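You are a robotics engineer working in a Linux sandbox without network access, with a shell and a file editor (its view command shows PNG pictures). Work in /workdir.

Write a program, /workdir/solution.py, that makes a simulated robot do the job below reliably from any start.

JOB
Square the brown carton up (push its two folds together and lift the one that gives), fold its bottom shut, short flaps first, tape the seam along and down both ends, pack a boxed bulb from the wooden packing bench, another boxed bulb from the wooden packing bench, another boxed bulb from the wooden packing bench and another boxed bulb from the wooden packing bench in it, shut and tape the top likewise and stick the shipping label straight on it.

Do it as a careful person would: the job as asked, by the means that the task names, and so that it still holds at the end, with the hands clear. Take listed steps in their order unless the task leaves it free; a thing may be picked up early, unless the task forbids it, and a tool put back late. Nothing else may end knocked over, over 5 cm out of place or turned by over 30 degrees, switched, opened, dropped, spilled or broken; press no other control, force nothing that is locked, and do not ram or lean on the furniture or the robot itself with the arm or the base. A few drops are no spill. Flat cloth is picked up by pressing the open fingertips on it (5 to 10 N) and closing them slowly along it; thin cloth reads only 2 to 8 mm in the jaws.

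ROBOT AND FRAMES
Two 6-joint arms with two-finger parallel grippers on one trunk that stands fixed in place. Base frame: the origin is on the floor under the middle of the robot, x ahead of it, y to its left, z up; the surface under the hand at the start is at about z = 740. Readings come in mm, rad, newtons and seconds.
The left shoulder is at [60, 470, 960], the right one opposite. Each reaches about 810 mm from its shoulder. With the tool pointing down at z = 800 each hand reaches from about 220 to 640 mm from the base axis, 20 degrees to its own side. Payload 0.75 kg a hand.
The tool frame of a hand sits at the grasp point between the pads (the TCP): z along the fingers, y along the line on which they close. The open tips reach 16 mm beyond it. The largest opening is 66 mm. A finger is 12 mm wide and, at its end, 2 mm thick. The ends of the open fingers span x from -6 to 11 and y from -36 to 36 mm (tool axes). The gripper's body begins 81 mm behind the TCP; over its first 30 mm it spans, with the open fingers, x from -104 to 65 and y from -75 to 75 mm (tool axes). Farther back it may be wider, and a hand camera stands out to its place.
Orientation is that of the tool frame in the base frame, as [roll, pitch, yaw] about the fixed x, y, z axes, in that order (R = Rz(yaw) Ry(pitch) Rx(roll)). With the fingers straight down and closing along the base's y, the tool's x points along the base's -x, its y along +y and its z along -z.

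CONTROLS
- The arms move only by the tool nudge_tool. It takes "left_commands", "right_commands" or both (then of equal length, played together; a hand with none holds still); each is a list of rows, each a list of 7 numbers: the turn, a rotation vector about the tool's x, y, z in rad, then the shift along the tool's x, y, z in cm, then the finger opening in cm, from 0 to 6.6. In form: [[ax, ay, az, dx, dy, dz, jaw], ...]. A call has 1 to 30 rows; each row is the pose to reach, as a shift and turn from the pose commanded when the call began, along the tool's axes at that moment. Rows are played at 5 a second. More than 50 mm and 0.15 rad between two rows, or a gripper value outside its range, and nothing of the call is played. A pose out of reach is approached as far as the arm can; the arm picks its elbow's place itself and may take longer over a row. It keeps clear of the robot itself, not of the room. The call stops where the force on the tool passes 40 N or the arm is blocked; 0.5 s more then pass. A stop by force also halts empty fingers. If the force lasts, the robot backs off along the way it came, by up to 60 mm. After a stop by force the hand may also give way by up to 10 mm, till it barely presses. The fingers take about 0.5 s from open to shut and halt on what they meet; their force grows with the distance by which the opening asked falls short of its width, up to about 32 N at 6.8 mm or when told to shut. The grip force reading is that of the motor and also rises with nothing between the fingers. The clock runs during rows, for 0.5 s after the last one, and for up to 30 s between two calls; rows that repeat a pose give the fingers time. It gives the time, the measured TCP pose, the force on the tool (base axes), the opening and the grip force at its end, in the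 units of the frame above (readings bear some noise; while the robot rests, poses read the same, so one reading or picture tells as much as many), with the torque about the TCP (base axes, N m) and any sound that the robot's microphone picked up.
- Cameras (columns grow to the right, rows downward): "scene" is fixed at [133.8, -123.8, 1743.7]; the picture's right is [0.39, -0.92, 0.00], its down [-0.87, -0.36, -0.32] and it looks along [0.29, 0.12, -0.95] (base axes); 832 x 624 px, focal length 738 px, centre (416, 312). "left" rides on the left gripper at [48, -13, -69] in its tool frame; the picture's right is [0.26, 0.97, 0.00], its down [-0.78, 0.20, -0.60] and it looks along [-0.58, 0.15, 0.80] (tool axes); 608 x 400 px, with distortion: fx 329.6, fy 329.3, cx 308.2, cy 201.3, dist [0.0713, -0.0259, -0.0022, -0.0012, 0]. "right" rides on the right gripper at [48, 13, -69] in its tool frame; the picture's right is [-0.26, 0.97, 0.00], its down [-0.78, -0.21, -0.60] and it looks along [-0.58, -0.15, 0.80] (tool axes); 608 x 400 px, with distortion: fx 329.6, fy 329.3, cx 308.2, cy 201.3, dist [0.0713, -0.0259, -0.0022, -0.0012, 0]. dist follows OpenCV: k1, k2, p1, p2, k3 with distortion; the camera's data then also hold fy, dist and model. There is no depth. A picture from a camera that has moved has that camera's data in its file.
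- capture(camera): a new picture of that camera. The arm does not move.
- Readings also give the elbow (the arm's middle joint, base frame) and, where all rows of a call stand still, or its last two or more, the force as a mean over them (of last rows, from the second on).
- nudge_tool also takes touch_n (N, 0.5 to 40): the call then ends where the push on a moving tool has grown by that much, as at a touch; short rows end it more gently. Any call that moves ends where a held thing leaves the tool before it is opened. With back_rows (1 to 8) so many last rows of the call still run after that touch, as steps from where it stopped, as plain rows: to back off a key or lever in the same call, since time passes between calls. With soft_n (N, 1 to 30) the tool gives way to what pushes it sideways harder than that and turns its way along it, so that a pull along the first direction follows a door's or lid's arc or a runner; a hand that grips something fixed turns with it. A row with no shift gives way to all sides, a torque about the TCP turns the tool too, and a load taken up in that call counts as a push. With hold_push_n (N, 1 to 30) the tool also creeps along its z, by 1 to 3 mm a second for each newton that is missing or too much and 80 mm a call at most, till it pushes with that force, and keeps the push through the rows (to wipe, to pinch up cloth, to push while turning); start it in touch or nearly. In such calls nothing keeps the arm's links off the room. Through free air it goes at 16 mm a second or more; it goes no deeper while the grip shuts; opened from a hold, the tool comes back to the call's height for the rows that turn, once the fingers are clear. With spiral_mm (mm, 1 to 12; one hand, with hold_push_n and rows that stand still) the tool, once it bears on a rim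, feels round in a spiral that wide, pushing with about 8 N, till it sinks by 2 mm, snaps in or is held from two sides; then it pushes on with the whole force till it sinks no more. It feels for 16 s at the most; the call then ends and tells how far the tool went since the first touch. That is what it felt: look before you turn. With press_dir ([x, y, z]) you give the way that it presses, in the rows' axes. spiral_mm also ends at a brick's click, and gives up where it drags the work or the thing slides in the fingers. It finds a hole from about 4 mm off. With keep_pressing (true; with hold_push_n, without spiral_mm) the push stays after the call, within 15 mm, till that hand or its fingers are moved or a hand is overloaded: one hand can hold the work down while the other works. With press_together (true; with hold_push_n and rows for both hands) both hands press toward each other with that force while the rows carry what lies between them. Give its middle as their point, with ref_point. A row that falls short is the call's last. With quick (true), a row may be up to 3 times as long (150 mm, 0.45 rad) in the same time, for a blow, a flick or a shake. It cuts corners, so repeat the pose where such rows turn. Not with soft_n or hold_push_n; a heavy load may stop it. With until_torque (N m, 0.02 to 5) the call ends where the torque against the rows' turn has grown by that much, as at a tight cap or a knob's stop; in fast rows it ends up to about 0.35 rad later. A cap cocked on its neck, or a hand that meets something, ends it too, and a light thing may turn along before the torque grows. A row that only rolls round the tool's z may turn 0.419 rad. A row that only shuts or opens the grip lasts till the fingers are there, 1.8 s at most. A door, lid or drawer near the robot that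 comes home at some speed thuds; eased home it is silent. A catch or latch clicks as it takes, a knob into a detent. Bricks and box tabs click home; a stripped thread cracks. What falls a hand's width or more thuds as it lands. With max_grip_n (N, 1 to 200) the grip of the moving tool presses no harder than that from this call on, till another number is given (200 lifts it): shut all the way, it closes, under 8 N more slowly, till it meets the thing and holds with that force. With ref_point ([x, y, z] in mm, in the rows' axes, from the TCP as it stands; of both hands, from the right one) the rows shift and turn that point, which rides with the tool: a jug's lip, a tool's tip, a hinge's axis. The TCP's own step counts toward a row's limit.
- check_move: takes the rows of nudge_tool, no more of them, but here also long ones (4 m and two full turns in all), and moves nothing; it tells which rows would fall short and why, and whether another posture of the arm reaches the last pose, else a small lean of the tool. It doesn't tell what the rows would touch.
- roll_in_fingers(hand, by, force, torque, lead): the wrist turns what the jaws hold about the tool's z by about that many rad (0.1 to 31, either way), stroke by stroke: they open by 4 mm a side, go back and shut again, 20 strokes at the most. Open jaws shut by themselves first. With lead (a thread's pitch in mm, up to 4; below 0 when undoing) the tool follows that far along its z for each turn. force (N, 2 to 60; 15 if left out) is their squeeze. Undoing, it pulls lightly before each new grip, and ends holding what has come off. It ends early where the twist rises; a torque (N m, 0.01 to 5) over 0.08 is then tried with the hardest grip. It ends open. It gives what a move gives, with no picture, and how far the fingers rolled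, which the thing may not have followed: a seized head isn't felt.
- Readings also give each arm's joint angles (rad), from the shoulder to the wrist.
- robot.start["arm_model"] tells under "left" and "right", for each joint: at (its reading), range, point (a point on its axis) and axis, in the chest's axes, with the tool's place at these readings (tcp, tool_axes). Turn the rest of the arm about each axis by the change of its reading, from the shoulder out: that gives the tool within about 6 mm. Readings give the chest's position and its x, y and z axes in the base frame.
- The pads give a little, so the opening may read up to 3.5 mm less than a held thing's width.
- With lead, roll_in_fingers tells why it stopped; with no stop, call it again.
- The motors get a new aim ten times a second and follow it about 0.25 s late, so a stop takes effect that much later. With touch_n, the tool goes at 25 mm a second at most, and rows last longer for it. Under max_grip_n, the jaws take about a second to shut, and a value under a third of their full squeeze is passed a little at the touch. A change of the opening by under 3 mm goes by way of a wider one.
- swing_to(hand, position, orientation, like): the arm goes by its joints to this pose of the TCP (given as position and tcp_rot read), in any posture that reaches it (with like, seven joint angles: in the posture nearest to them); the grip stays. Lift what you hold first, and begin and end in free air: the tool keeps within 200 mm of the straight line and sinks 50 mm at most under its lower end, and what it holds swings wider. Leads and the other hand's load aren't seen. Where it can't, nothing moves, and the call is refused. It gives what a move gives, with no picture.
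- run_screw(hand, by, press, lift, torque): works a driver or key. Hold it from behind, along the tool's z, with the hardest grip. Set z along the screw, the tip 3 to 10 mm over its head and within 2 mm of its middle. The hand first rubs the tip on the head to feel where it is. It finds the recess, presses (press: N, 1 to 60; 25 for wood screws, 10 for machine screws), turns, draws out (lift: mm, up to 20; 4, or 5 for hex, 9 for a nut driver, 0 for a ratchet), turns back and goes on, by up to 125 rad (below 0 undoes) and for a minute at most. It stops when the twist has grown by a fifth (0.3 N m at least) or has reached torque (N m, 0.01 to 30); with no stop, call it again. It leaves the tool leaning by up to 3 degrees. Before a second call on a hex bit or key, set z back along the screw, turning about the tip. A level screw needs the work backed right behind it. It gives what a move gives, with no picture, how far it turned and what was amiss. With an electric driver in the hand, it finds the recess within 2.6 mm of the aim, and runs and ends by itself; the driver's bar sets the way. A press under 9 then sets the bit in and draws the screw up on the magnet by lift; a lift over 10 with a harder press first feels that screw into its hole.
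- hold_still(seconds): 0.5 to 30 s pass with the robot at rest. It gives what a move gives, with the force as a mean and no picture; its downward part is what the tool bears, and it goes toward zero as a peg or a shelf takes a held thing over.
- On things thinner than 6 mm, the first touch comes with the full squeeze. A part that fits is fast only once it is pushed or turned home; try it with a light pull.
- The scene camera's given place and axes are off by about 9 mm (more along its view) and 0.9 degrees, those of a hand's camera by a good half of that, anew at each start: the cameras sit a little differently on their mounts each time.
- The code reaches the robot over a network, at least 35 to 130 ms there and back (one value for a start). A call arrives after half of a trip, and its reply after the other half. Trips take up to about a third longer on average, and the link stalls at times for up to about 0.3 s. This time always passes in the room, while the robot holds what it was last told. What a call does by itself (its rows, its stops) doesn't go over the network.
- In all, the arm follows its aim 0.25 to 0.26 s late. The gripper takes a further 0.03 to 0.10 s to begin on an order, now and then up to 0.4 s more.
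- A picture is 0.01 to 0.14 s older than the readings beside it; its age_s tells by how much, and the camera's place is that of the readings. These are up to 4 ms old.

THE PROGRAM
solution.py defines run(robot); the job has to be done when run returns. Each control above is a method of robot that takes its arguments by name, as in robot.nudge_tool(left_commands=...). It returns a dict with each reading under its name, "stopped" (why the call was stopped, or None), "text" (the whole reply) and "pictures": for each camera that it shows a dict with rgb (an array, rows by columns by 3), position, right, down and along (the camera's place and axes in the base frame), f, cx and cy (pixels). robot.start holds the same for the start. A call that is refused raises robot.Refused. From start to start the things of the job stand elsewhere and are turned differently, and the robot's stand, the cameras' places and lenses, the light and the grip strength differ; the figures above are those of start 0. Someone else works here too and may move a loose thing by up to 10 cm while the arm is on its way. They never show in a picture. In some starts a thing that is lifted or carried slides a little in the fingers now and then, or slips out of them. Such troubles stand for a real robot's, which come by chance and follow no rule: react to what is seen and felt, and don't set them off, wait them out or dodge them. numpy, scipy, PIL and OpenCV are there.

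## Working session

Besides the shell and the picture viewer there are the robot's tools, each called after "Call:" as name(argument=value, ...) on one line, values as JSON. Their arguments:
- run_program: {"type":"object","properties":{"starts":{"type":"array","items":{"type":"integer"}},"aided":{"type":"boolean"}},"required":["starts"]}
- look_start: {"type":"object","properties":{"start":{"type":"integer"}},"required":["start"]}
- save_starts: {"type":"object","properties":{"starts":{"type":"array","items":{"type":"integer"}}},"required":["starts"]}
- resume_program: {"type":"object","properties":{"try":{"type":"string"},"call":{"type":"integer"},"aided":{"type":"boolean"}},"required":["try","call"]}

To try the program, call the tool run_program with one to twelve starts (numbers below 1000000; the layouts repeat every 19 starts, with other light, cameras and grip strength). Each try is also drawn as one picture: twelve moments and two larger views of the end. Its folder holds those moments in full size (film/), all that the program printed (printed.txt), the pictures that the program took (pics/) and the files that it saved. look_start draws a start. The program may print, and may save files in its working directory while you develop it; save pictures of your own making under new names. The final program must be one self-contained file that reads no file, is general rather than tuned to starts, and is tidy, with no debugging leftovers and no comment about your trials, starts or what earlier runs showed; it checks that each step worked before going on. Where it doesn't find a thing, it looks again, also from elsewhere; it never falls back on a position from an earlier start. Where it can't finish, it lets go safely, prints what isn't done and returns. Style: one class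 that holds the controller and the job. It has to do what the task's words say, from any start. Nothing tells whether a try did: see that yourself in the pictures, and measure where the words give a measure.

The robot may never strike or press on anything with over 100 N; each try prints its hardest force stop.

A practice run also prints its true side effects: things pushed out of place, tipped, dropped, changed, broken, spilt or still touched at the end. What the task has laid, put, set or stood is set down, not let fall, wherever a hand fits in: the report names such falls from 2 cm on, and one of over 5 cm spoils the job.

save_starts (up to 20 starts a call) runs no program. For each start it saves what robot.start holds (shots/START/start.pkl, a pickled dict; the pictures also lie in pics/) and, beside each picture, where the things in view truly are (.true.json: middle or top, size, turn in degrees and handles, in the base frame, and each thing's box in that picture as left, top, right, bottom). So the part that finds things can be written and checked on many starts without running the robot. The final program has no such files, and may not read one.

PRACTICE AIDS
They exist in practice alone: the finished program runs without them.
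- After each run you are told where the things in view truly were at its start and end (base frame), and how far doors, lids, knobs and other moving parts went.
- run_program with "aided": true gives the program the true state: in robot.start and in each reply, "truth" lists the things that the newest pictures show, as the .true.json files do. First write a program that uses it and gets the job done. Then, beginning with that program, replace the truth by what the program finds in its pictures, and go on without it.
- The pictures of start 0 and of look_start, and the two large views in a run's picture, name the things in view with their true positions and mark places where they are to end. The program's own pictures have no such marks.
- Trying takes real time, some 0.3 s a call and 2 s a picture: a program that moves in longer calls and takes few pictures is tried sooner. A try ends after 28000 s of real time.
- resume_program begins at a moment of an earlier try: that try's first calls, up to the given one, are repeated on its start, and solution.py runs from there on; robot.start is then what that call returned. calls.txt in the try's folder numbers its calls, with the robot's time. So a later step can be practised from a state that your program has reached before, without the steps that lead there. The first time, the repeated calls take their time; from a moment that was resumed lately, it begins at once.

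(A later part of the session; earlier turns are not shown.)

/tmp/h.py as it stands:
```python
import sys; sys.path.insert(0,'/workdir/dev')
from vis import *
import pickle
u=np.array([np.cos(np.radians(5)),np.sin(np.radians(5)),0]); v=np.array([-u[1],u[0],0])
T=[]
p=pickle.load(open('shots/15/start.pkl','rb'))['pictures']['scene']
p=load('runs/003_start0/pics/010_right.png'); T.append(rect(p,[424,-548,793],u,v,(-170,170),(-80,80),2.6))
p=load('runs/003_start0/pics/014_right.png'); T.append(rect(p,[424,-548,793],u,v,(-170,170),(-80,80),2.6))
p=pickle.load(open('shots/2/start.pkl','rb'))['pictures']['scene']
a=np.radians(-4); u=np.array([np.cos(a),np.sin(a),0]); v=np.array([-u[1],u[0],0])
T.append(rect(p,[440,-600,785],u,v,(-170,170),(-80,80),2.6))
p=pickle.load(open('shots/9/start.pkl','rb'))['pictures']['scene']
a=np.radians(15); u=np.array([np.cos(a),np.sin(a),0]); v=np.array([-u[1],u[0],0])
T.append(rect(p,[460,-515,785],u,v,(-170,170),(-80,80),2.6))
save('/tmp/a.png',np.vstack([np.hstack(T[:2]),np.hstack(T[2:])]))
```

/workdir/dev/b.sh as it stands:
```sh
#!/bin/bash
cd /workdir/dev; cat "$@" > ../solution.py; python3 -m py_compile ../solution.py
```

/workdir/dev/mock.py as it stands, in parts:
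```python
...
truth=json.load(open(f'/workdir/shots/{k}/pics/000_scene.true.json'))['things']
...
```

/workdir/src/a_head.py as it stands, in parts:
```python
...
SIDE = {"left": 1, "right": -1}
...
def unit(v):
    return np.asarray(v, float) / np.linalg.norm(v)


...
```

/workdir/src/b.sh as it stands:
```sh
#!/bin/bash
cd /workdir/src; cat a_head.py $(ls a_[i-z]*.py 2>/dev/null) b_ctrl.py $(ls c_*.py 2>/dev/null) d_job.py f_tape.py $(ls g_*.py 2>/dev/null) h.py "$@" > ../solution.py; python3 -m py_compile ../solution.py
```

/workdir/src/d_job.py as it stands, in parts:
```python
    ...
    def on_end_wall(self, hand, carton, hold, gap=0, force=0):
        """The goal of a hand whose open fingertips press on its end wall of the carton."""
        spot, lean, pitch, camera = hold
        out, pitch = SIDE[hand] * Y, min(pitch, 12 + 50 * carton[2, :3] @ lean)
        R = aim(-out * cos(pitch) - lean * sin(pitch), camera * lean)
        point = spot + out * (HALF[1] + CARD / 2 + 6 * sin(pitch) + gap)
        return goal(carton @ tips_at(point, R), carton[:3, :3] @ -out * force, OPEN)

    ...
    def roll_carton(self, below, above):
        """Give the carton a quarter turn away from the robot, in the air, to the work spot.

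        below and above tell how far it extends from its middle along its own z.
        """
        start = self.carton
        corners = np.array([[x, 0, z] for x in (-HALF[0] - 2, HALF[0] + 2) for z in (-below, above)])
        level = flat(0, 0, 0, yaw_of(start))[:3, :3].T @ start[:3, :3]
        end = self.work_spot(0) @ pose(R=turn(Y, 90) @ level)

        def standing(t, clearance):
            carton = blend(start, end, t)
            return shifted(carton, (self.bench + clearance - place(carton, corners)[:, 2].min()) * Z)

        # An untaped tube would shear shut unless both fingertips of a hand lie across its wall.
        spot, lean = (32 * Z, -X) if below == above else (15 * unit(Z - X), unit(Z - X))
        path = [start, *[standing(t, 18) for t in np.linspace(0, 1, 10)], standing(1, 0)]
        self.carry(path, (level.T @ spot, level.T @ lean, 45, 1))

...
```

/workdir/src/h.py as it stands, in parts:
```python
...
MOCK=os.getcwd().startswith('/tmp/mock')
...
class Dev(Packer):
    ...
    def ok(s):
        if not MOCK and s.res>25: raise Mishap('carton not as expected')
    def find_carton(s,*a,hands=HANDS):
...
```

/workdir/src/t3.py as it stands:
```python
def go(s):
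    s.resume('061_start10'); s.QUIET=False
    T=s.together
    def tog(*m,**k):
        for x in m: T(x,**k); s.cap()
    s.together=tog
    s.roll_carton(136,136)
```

View /tmp/m.png

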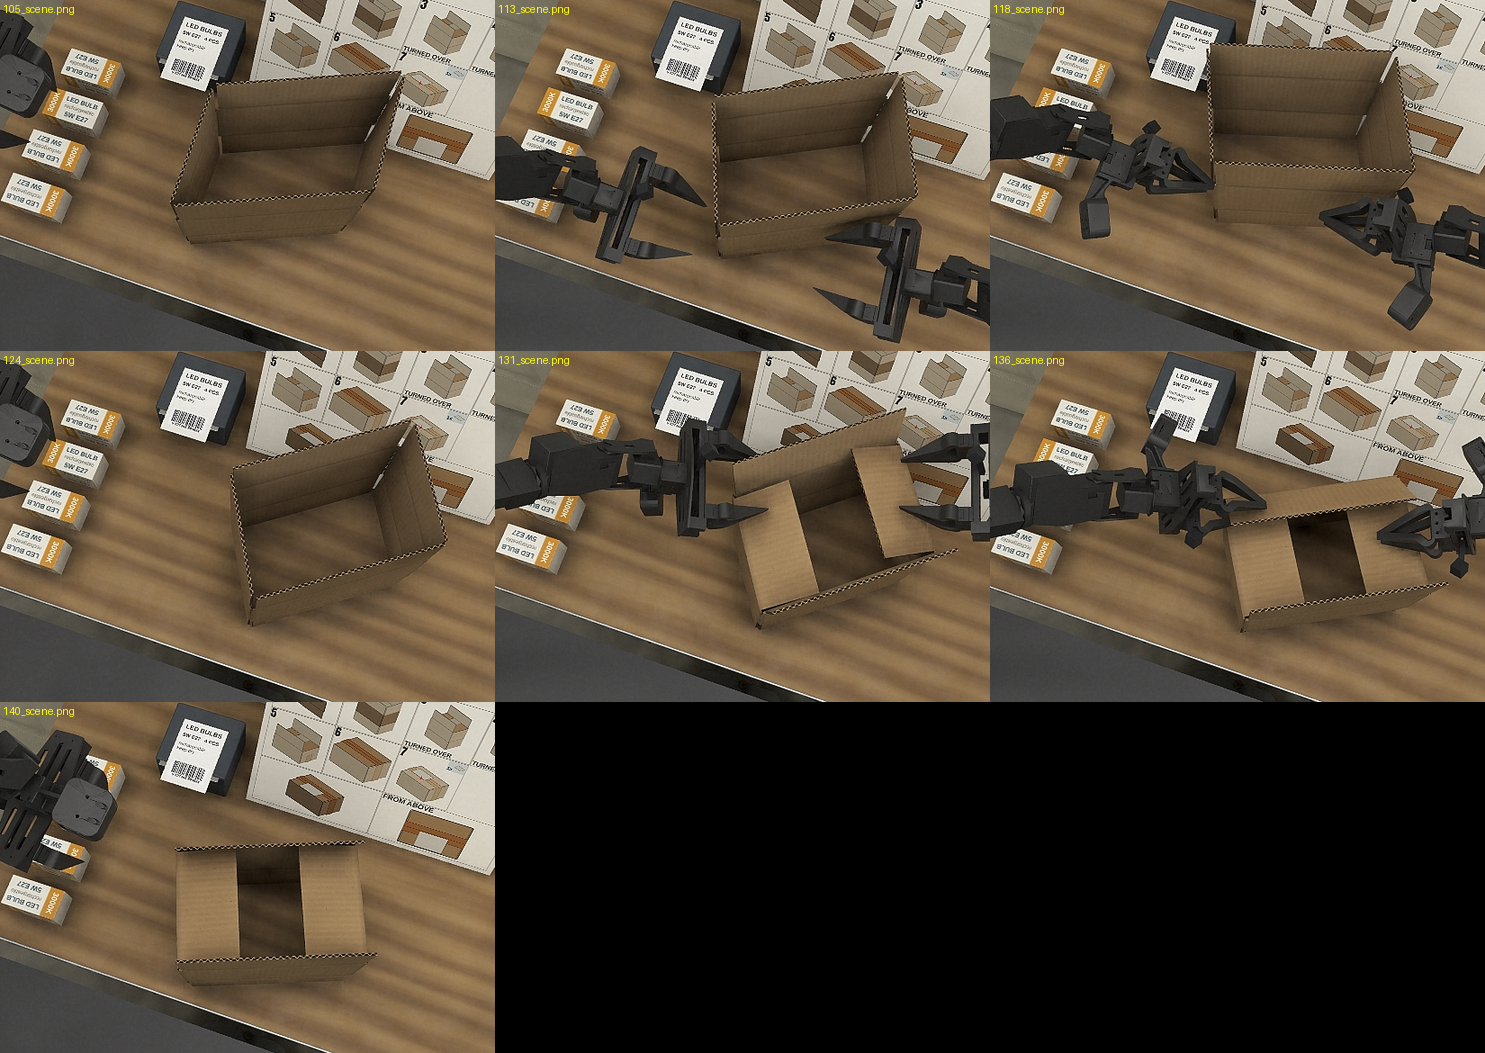

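```bash
cd /workdir/src; ./b.sh t3.py
```

```text
(no output)
```

Call:
resume_program(try="061_start10", call=70, aided=true)

```text
start 10: the program ran to its end; ended at 177 s after 37 calls; force stops 0; side effects: none; picture: runs/065_start10/film.png
truly, at the start (base frame, mm): brown carton middle [390.0, -40.0, 742.0], turned -90.0 degrees; boxed bulb middle [467.0, 173.0, 764.0], turned 148.0 degrees; brown carton inside top [340.0, -40.0, 823.0], turned -90.0 degrees; boxed bulb middle [309.0, 265.0, 764.0], turned -4.0 degrees; boxed bulb middle [435.0, 264.0, 764.0], turned 5.0 degrees; boxed bulb middle [303.0, 170.0, 764.0], turned 3.0 degrees; shipping label middle [575.0, 215.0, 815.0], turned -90.0 degrees; brown carton left bottom flap middle [298.0, 0.0, 748.0], turned to 0.0 degrees (shut 90.0, open 0.0); brown carton front bottom flap middle [294.0, -40.0, 742.0], turned to 0.0 degrees (shut 90.0, open 0.0); label feeder middle [601.0, 215.0, 777.0], turned -90.0 degrees; brown carton left wall middle [390.0, 0.0, 748.0], turned to 2.0 degrees (shut 90.0, open 0.0); brown carton back bottom flap middle [294.0, -200.0, 751.0], turned to 0.0 degrees (shut 90.0, open 0.0); brown carton back wall middle [390.0, -200.0, 751.0], turned to 178.0 degrees (shut 90.0, open 0.0); brown carton left top flap middle [482.0, 0.0, 748.0], turned to 0.0 degrees (shut 90.0, open 0.0); brown carton front top flap middle [486.0, -40.0, 742.0], turned to 0.0 degrees (shut 90.0, open 0.0); brown carton back top flap middle [486.0, -200.0, 751.0], turned to 0.0 degrees (shut 90.0, open 0.0)
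truly, at the end (base frame, mm): brown carton middle [327.0, 5.0, 869.0], turned -65.0 degrees; boxed bulb middle [279.0, 377.0, 764.0], turned 90.0 degrees; brown carton inside top [382.0, 30.0, 942.0], turned -65.0 degrees; boxed bulb middle [356.0, 377.0, 764.0], turned 90.0 degrees; boxed bulb middle [433.0, 376.0, 764.0], turned -90.0 degrees; boxed bulb middle [507.0, 375.0, 764.0], turned 91.0 degrees; shipping label middle [575.0, 215.0, 815.0], turned -90.0 degrees; brown carton right bottom flap middle [427.0, -115.0, 981.0], turned to -0.0 degrees (shut 90.0, open 0.0); brown carton right wall middle [455.0, -103.0, 894.0], turned to 68.3 degrees (shut 90.0, open 0.0); brown carton left wall middle [355.0, 119.0, 894.0], turned to 68.3 degrees (shut 90.0, open 0.0); brown carton left bottom flap middle [327.0, 107.0, 981.0], turned to 0.0 degrees (shut 90.0, open 0.0); brown carton left top flap middle [382.0, 132.0, 807.0], turned to 0.0 degrees (shut 90.0, open 0.0); brown carton back bottom flap middle [454.0, -2.0, 1010.0], turned to 0.0 degrees (shut 90.0, open 0.0); brown carton right top flap middle [482.0, -90.0, 806.0], turned to -0.0 degrees (shut 90.0, open 0.0); brown carton front bottom flap middle [298.0, -8.0, 960.0], turned to 0.2 degrees (shut 90.0, open 0.0); brown carton back wall middle [483.0, 11.0, 919.0], turned to 111.7 degrees (shut 90.0, open 0.0)
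truly, parts that move: brown carton left bottom flap turns from 90 (shut) to 0 (open) degrees: 0 at the start, 0 to 0 on the way, 0 at the end; brown carton front bottom flap turns from 90 (shut) to 0 (open) degrees: 0 at the start, 0 to 0.2 on the way, 0.2 at the end; brown carton left wall turns from 90 (shut) to 0 (open) degrees: 2 at the start, 2 to 90.5 on the way, 68.3 at the end; brown carton back bottom flap turns from 90 (shut) to 0 (open) degrees: 0 at the start, 0 to 0 on the way, 0 at the end; brown carton back wall turns from 90 (shut) to 0 (open) degrees: 178 at the start, 89.5 to 178 on the way, 111.7 at the end; brown carton left top flap turns from 90 (shut) to 0 (open) degrees: 0 at the start, 0 to 0 on the way, 0 at the end; brown carton front top flap turns from 90 (shut) to 0 (open) degrees: 0 at the start, 0 to 2.8 on the way, 1.6 at the end; brown carton back top flap turns from 90 (shut) to 0 (open) degrees: 0 at the start, 0 to 1.7 on the way, 1.6 at the end
```

```bash
cd /workdir; cat runs/065_start10/log.txt | cut -c1-220 | tail -50; python3 dev/m.py last 6 0.6 200,130,650,520 scene
```

```text
t152.7 carry:465 l [392 140 923] e[-2 0 -1] F[0 0 0] j66.0 | r [382 -208 925] e[0 0 1] F[1 0 0] j66.0
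   T: bbf=0 btf=0 carton[391 -25 742]y-92t0 fbf=0 label[575 215 815]y-90t0 lbf=0 ltf=0 lw=85 rbf=0 rtf=0
t154.1 tog:815 l [394 124 852] e[0 0 -2] F[-2 0 2] j66.0 | r [382 -193 853] e[0 0 -1] F[-1 0 2] j66.0
t155.5 tog:815 l [396 110 853] e[3 4 -1] F[-2 4 3] j65.6 | r [386 -178 854] e[3 -3 0] F[-2 -2 3] j66.0
   T: carton[394 -28 742]y-92t0 lw=86
t156.9 tog:815 l [398 109 853] e[5 4 -1] F[-1 13 2] j65.3 | r [384 -174 854] e[2 -1 0] F[-2 -11 2] j66.0
   T: carton[394 -33 742]y-93t0 lw=90
t157.9 tog:815 l [396 109 869] e[4 5 -3] F[2 12 -4] j65.6 | r [385 -175 870] e[2 -2 -2] F[1 -12 -3] j66.0
   T: carton[392 -33 758]y-92t1
t159.3 tog:815 l [396 114 892] e[2 4 -2] F[3 8 -4] j65.6 | r [388 -171 894] e[3 -4 -1] F[3 -9 -3] j66.0
   T: carton[378 -29 783]y-92t10
   T: carton[378 -29 782]y-92t10
t160.7 tog:815 l [399 121 911] e[3 6 -3] F[3 9 -4] j65.6 | r [390 -165 913] e[2 -3 -2] F[2 -8 -3] j66.0
   T: carton[364 -22 804]y-92t20
t162.1 tog:815 l [400 125 924] e[3 5 -4] F[1 10 -2] j65.6 | r [394 -160 928] e[3 -4 -3] F[1 -10 -3] j66.0
   T: carton[351 -18 824]y-91t30
t163.7 tog:815 l [404 130 936] e[4 5 -3] F[2 11 -3] j65.6 | r [399 -155 938] e[4 -5 -3] F[0 -10 -4] j66.0
   T: carton[341 -13 843]y-91t40
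   T: carton[340 -13 843]y-91t40
t165.1 tog:815 l [406 133 940] e[3 3 -3] F[1 10 -3] j66.0 | r [403 -149 943] e[4 -5 -2] F[0 -10 -2] j66.0
   T: carton[321 -9 850]y-87t49 lw=85
   T: carton[323 -9 851]y-85t49 lw=84
t166.5 tog:815 l [392 121 944] e[-14 -15 2] F[-3 1 0] j66.0 | r [391 -125 945] e[-12 14 1] F[-3 -2 0] j66.0
   T: carton[342 0 883]y-58t65 lw=56
t167.7 tog:815 l [396 126 938] e[-12 -15 3] F[-2 2 1] j66.0 | r [394 -119 938] e[-12 14 2] F[-2 -2 0] j66.0
   T: carton[342 3 884]y-58t66 lw=57
t168.9 tog:815 l [399 132 927] e[-10 -14 5] F[-2 2 2] j66.0 | r [396 -113 927] e[-12 15 4] F[-2 -2 1] j66.0
   T: carton[343 7 886]y-58t67 ftf=2
   T: carton[343 7 885]y-58t67
t170.1 tog:815 l [400 137 909] e[-10 -16 4] F[-2 2 1] j66.0 | r [398 -108 909] e[-12 15 4] F[-2 -3 0] j66.0
   T: carton[337 14 885]y-58t70 ftf=3 lw=56
t171.7 tog:815 l [401 137 890] e[-9 -16 5] F[0 1 2] j66.0 | r [400 -107 889] e[-10 15 4] F[0 -1 2] j66.0
   T: btf=1 carton[333 16 883]y-59t71 lw=55
   T: carton[333 15 883]y-59t71
t173.1 tog:815 l [410 151 886] e[0 -1 0] F[1 -1 0] j66.0 | r [410 -120 886] e[0 2 -1] F[-1 0 0] j66.0
   T: btf=2 carton[328 8 871]y-65t72 ftf=2 lw=67
t174.5 tog:815 l [408 166 884] e[-2 -1 -3] F[3 -2 -2] j66.0 | r [410 -138 884] e[0 -1 -3] F[4 2 -2] j66.0
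   T: carton[327 5 869]y-65t71 lw=68
t175.5 tog:815 l [409 172 885] e[-1 0 -3] F[2 -1 -2] j66.0 | r [410 -142 884] e[0 0 -3] F[3 2 -2] j66.0
t177.0 tog:815 l [409 186 957] e[-1 -1 0] F[1 -1 -3] j66.0 | r [410 -157 955] e[0 1 -2] F[1 0 -2] j66.0
(1620, 702)
```

View /tmp/m.png

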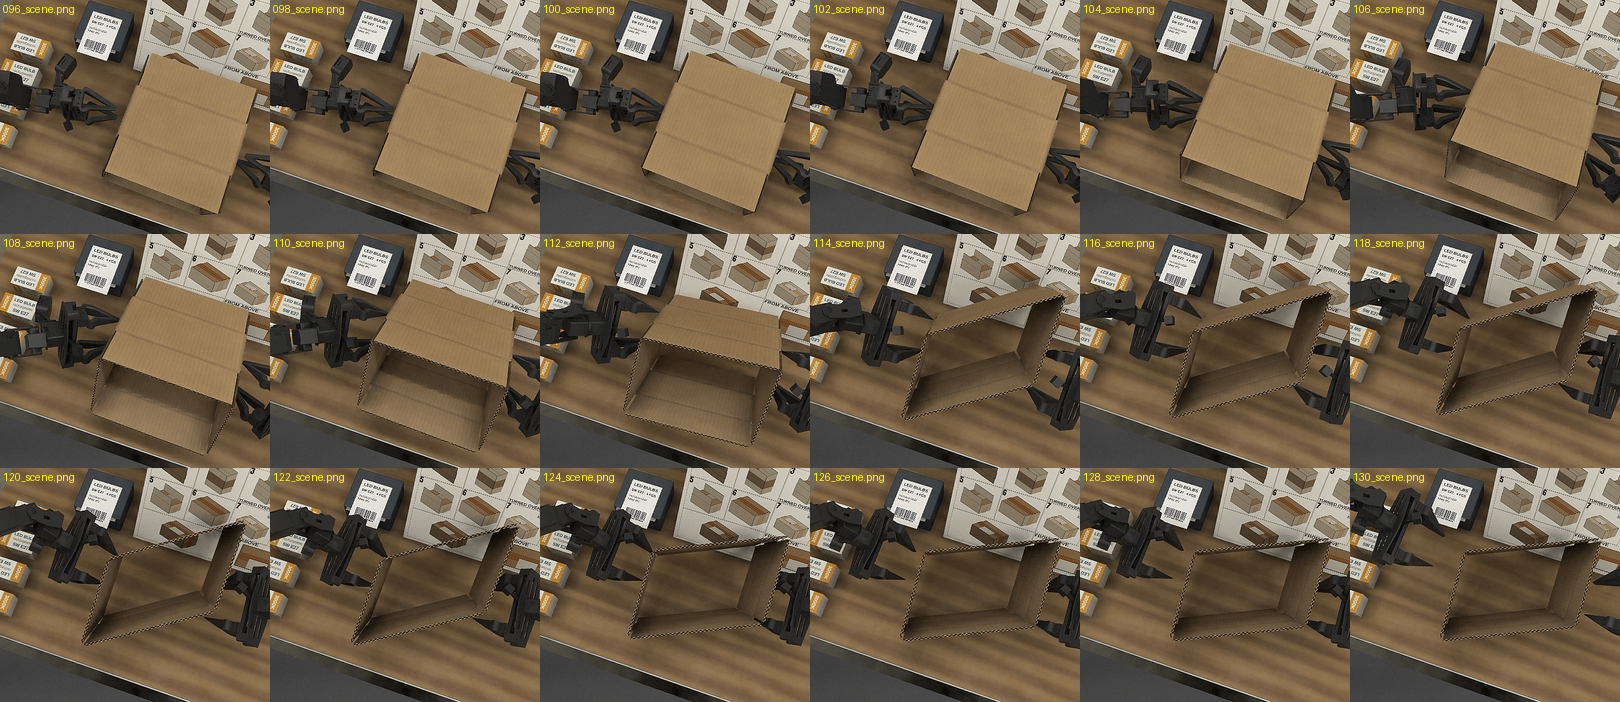

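```bash
cd /workdir/src; python3 - <<'E'
s=open('d_job.py').read()
s=s.replace("""        spot, lean, pitch, camera = hold
        out, pitch = SIDE[hand] * Y, min(pitch, 12 + 50 * carton[2, :3] @ lean)
""","""        spot, lean, pitch, camera = hold
        out = SIDE[hand] * Y
""")
s=s.replace("""spot, lean = (32 * Z, -X) if below == above else (15 * unit(Z - X), unit(Z - X))""","""spot, lean, pitch = (25 * Z, -X, 20) if below == above else (15 * unit(Z - X), unit(Z - X), 45)""")
s=s.replace("level.T @ lean, 45, 1))","level.T @ lean, pitch, 1))")
open('d_job.py','w').write(s)
s=open('h.py').read()
s=s.replace("if not MOCK and s.res>25","if not MOCK and (s.res>25 or abs(s.truth['left wall']['now']-90)>12)")
open('h.py','w').write(s)
E
./b.sh t1.py; python3 ../dev/mock.py 10 | grep -v '^=='
```

```text
  ! run_tape:643 left carton 8
  ! spread_flaps:564 hands 29
  ! carry:469 left plat 7
  ! carry:470 left plat 3
  ! run_tape:643 left carton 6
mock done 299 calls 895 s
```

Call:
resume_program(try="061_start10", call=70, aided=true)

```text
start 10: the program ran to its end; ended at 383 s after 92 calls; force stops 0; side effects: bulb carton back bottom is still touched; tape gun is still touched; picture: runs/066_start10/film.png
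truly, at the start (base frame, mm): brown carton middle [390.0, -40.0, 742.0], turned -90.0 degrees; boxed bulb middle [467.0, 173.0, 764.0], turned 148.0 degrees; brown carton inside top [340.0, -40.0, 823.0], turned -90.0 degrees; boxed bulb middle [309.0, 265.0, 764.0], turned -4.0 degrees; boxed bulb middle [435.0, 264.0, 764.0], turned 5.0 degrees; boxed bulb middle [303.0, 170.0, 764.0], turned 3.0 degrees; shipping label middle [575.0, 215.0, 815.0], turned -90.0 degrees; brown carton left bottom flap middle [298.0, 0.0, 748.0], turned to 0.0 degrees (shut 90.0, open 0.0); brown carton front bottom flap middle [294.0, -40.0, 742.0], turned to 0.0 degrees (shut 90.0, open 0.0); label feeder middle [601.0, 215.0, 777.0], turned -90.0 degrees; brown carton left wall middle [390.0, 0.0, 748.0], turned to 2.0 degrees (shut 90.0, open 0.0); brown carton back bottom flap middle [294.0, -200.0, 751.0], turned to 0.0 degrees (shut 90.0, open 0.0); brown carton back wall middle [390.0, -200.0, 751.0], turned to 178.0 degrees (shut 90.0, open 0.0); brown carton left top flap middle [482.0, 0.0, 748.0], turned to 0.0 degrees (shut 90.0, open 0.0); brown carton front top flap middle [486.0, -40.0, 742.0], turned to 0.0 degrees (shut 90.0, open 0.0); brown carton back top flap middle [486.0, -200.0, 751.0], turned to 0.0 degrees (shut 90.0, open 0.0)
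truly, at the end (base frame, mm): brown carton middle [302.0, -277.0, 876.0], turned -45.0 degrees; boxed bulb middle [279.0, 377.0, 764.0], turned 90.0 degrees; boxed bulb middle [356.0, 377.0, 764.0], turned 90.0 degrees; boxed bulb middle [433.0, 376.0, 764.0], turned -90.0 degrees; boxed bulb middle [507.0, 375.0, 764.0], turned 91.0 degrees; shipping label middle [575.0, 215.0, 815.0], turned -90.0 degrees; brown carton left bottom flap middle [301.0, -158.0, 928.0], turned to 90.0 degrees (shut 90.0, open 0.0); brown carton back bottom flap middle [384.0, -185.0, 932.0], turned to 90.3 degrees (shut 90.0, open 0.0); brown carton back wall middle [413.0, -157.0, 876.0], turned to 87.8 degrees (shut 90.0, open 0.0); brown carton left wall middle [271.0, -130.0, 876.0], turned to 92.2 degrees (shut 90.0, open 0.0); red tape gun middle [266.0, -122.0, 1086.0], turned -45.0 degrees; brown carton front bottom flap middle [330.0, -248.0, 932.0], turned to 90.3 degrees (shut 90.0, open 0.0); brown carton right bottom flap middle [413.0, -275.0, 928.0], turned to 90.0 degrees (shut 90.0, open 0.0); brown carton left top flap middle [271.0, -130.0, 784.0], turned to 0.0 degrees (shut 90.0, open 0.0); brown carton back top flap middle [413.0, -156.0, 780.0], turned to -0.9 degrees (shut 90.0, open 0.0); brown carton right wall middle [443.0, -303.0, 876.0], turned to 92.2 degrees (shut 90.0, open 0.0)
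truly, parts that move: brown carton left bottom flap turns from 90 (shut) to 0 (open) degrees: 0 at the start, 0 to 96.5 on the way, 90 at the end; brown carton front bottom flap turns from 90 (shut) to 0 (open) degrees: 0 at the start, 0 to 90.3 on the way, 90.3 at the end; brown carton left wall turns from 90 (shut) to 0 (open) degrees: 2 at the start, 2 to 92.3 on the way, 92.2 at the end; brown carton back bottom flap turns from 90 (shut) to 0 (open) degrees: 0 at the start, 0 to 90.3 on the way, 90.3 at the end; brown carton back wall turns from 90 (shut) to 0 (open) degrees: 178 at the start, 87.7 to 178 on the way, 87.8 at the end; brown carton left top flap turns from 90 (shut) to 0 (open) degrees: 0 at the start, 0 to 0 on the way, 0 at the end; brown carton front top flap turns from 90 (shut) to 0 (open) degrees: 0 at the start, 0 to 5.1 on the way, 4.9 at the end; brown carton back top flap turns from 90 (shut) to 0 (open) degrees: 0 at the start, -2.9 to 0.6 on the way, -0.9 at the end
ABORT a pose is out of reach
```

```bash
cd /workdir; cat runs/066_start10/log.txt | cut -c1-200 | tail -90
```

```text
== tip 147.2
   T: bbf=0 carton[305 15 876]y-90t90 fbf=0 label[575 215 815]y-90t0 lbf=0 ltf=0 lw=89 rbf=0 rtf=0
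   carton [387 14 876] 0.1 moved [ 8.5 -0.7  0.1] z 876.0 res 2.3 ['right', 'left']
== near1 171.6
   crease_flap:528 l e[-2 -6 8] F[0 -3 14] j66.0 | r e[-2 5 8] F[2 4 12] j66.0
   T: carton[307 13 876]y-90t90 ftf=3 lbf=96 lw=90 rbf=96
   crease_flap:532 l e[-5 -8 9] F[0 -5 14] j29.6 | r e[-4 8 9] F[2 5 13] j29.2
   T: carton[310 14 876]y-90t90 fbf=66 lbf=91 lw=89 rbf=90
   T: carton[309 14 876]y-90t90 fbf=35 lbf=86 rbf=85
   carton [391 13 876] -0.0 moved [ 4.7 -1.3 -0.2] z 876.0 res 2.2 ['right', 'left']
== far1 214.3
   crease_flap:528 l e[3 0 7] F[1 3 14] j66.0 | r e[2 -1 7] F[0 -3 14] j66.0
   T: carton[310 14 876]y-90t90 lbf=96 rbf=96
   crease_flap:532 l e[-1 -5 8] F[0 -2 14] j28.9 | r e[0 3 8] F[2 4 13] j28.2
   T: bbf=66 carton[296 13 876]y-90t90 lbf=91 rbf=91
   T: bbf=36 carton[301 13 876]y-91t90 lbf=86 lw=90 rbf=86
   carton [383 12 876] -0.7 moved [-8.7 -0.8 -0.7] z 876.0 res 1.8 ['right', 'left']
== press1 250.7
   press_flaps:551 l e[0 1 1] F[0 0 18] j66.0 | r e[-2 -2 0] F[-1 -2 16] j66.0
   T: bbf=90 btf=1 carton[301 14 876]y-91t90 fbf=90 ftf=1 lbf=90 rbf=90
   T: bbf=51 carton[300 14 876]y-91t90 fbf=51 lbf=87 rbf=87
   carton [382 12 876] -1.1 moved [-0.7 -0.3 -0.4] z 876.0 res 2.1 ['left', 'right']
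== shift1 285.5
   T: bbf=50 carton[306 -274 876]y-44t90 fbf=50
   carton [363 -214 876] 46.0 moved [ 2.6  0.6 -0. ] z 876.0 res 1.7 ['left', 'right', 'back']
== tape1 301.4
   T: bbf=90 btf=-3 carton[300 -279 876]y-45t90 fbf=90 lbf=90 lw=92 rbf=90
   gun in hand [  86.21   -0.15    0.24 -227.75   34.01  -10.5 ]
   >> heard: rip
   T: btf=-2 carton[300 -278 876]y-45t90
   c [-6 5 0] -0.9 roller [11 -139 3] hang,pry,twist [87 -8 0] at [-228 34 -10] lean 91
   >> heard: rip
   T: carton[299 -277 878]y-45t90
   c [-7 7 0] -0.9 roller [11 -136 50] hang,pry,twist [87 -7 1] at [-229 34 -11] lean 81
   >> heard: rip
   T: carton[301 -278 876]y-45t90
   c [-6 5 0] -1.0 roller [11 -113 69] hang,pry,twist [87 -6 -1] at [-229 34 -11] lean 75
   c [-6 5 0] -1.0 roller [11 -113 69] hang,pry,twist [87 -6 -1] at [-228 34 -11] lean 75
   >> heard: rip
   T: btf=-1 carton[301 -277 876]y-45t90
   c [-5 5 0] -0.9 roller [6 -74 68] hang,pry,twist [87 -5 1] at [-229 34 -11] lean 75
   >> heard: rip, rip, rip, rip, rip
   c [-5 3 0] -0.7 roller [4 105 68] hang,pry,twist [86 -6 0] at [-229 34 -11] lean 72
   T: carton[302 -277 876]y-45t90
   c [-5 3 0] -0.7 roller [3 155 61] hang,pry,twist [87 2 0] at [-230 36 -12] lean 80
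UNREACHABLE right 9 14 [216 -58 1149] [ 0.37 -0.27 -0.89] wrist 598.0
ABORT a pose is out of reach
^^^^^^^^^^^^^^^^^^^^^^^^^^^^^^^^^^^^^^^^^^^^^^^^^^^^^^^^^^^^^^^^^^^^^^^^^^^^^^
  File "solution.py", line 302, in move
    return self.follow([{hand: g} for g in goals], **options)
           ~~~~~~~~~~~^^^^^^^^^^^^^^^^^^^^^^^^^^^^^^^^^^^^^^^
  File "solution.py", line 299, in follow
    return self.play(steps, **options)
           ~~~~~~~~~^^^^^^^^^^^^^^^^^^
  File "solution.py", line 746, in play
    return super().play(steps,**kw)
           ~~~~~~~~~~~~^^^^^^^^^^^^
  File "solution.py", line 261, in play
    raise Mishap("a pose is out of reach")
<run_path>.Mishap: a pose is out of reach
```

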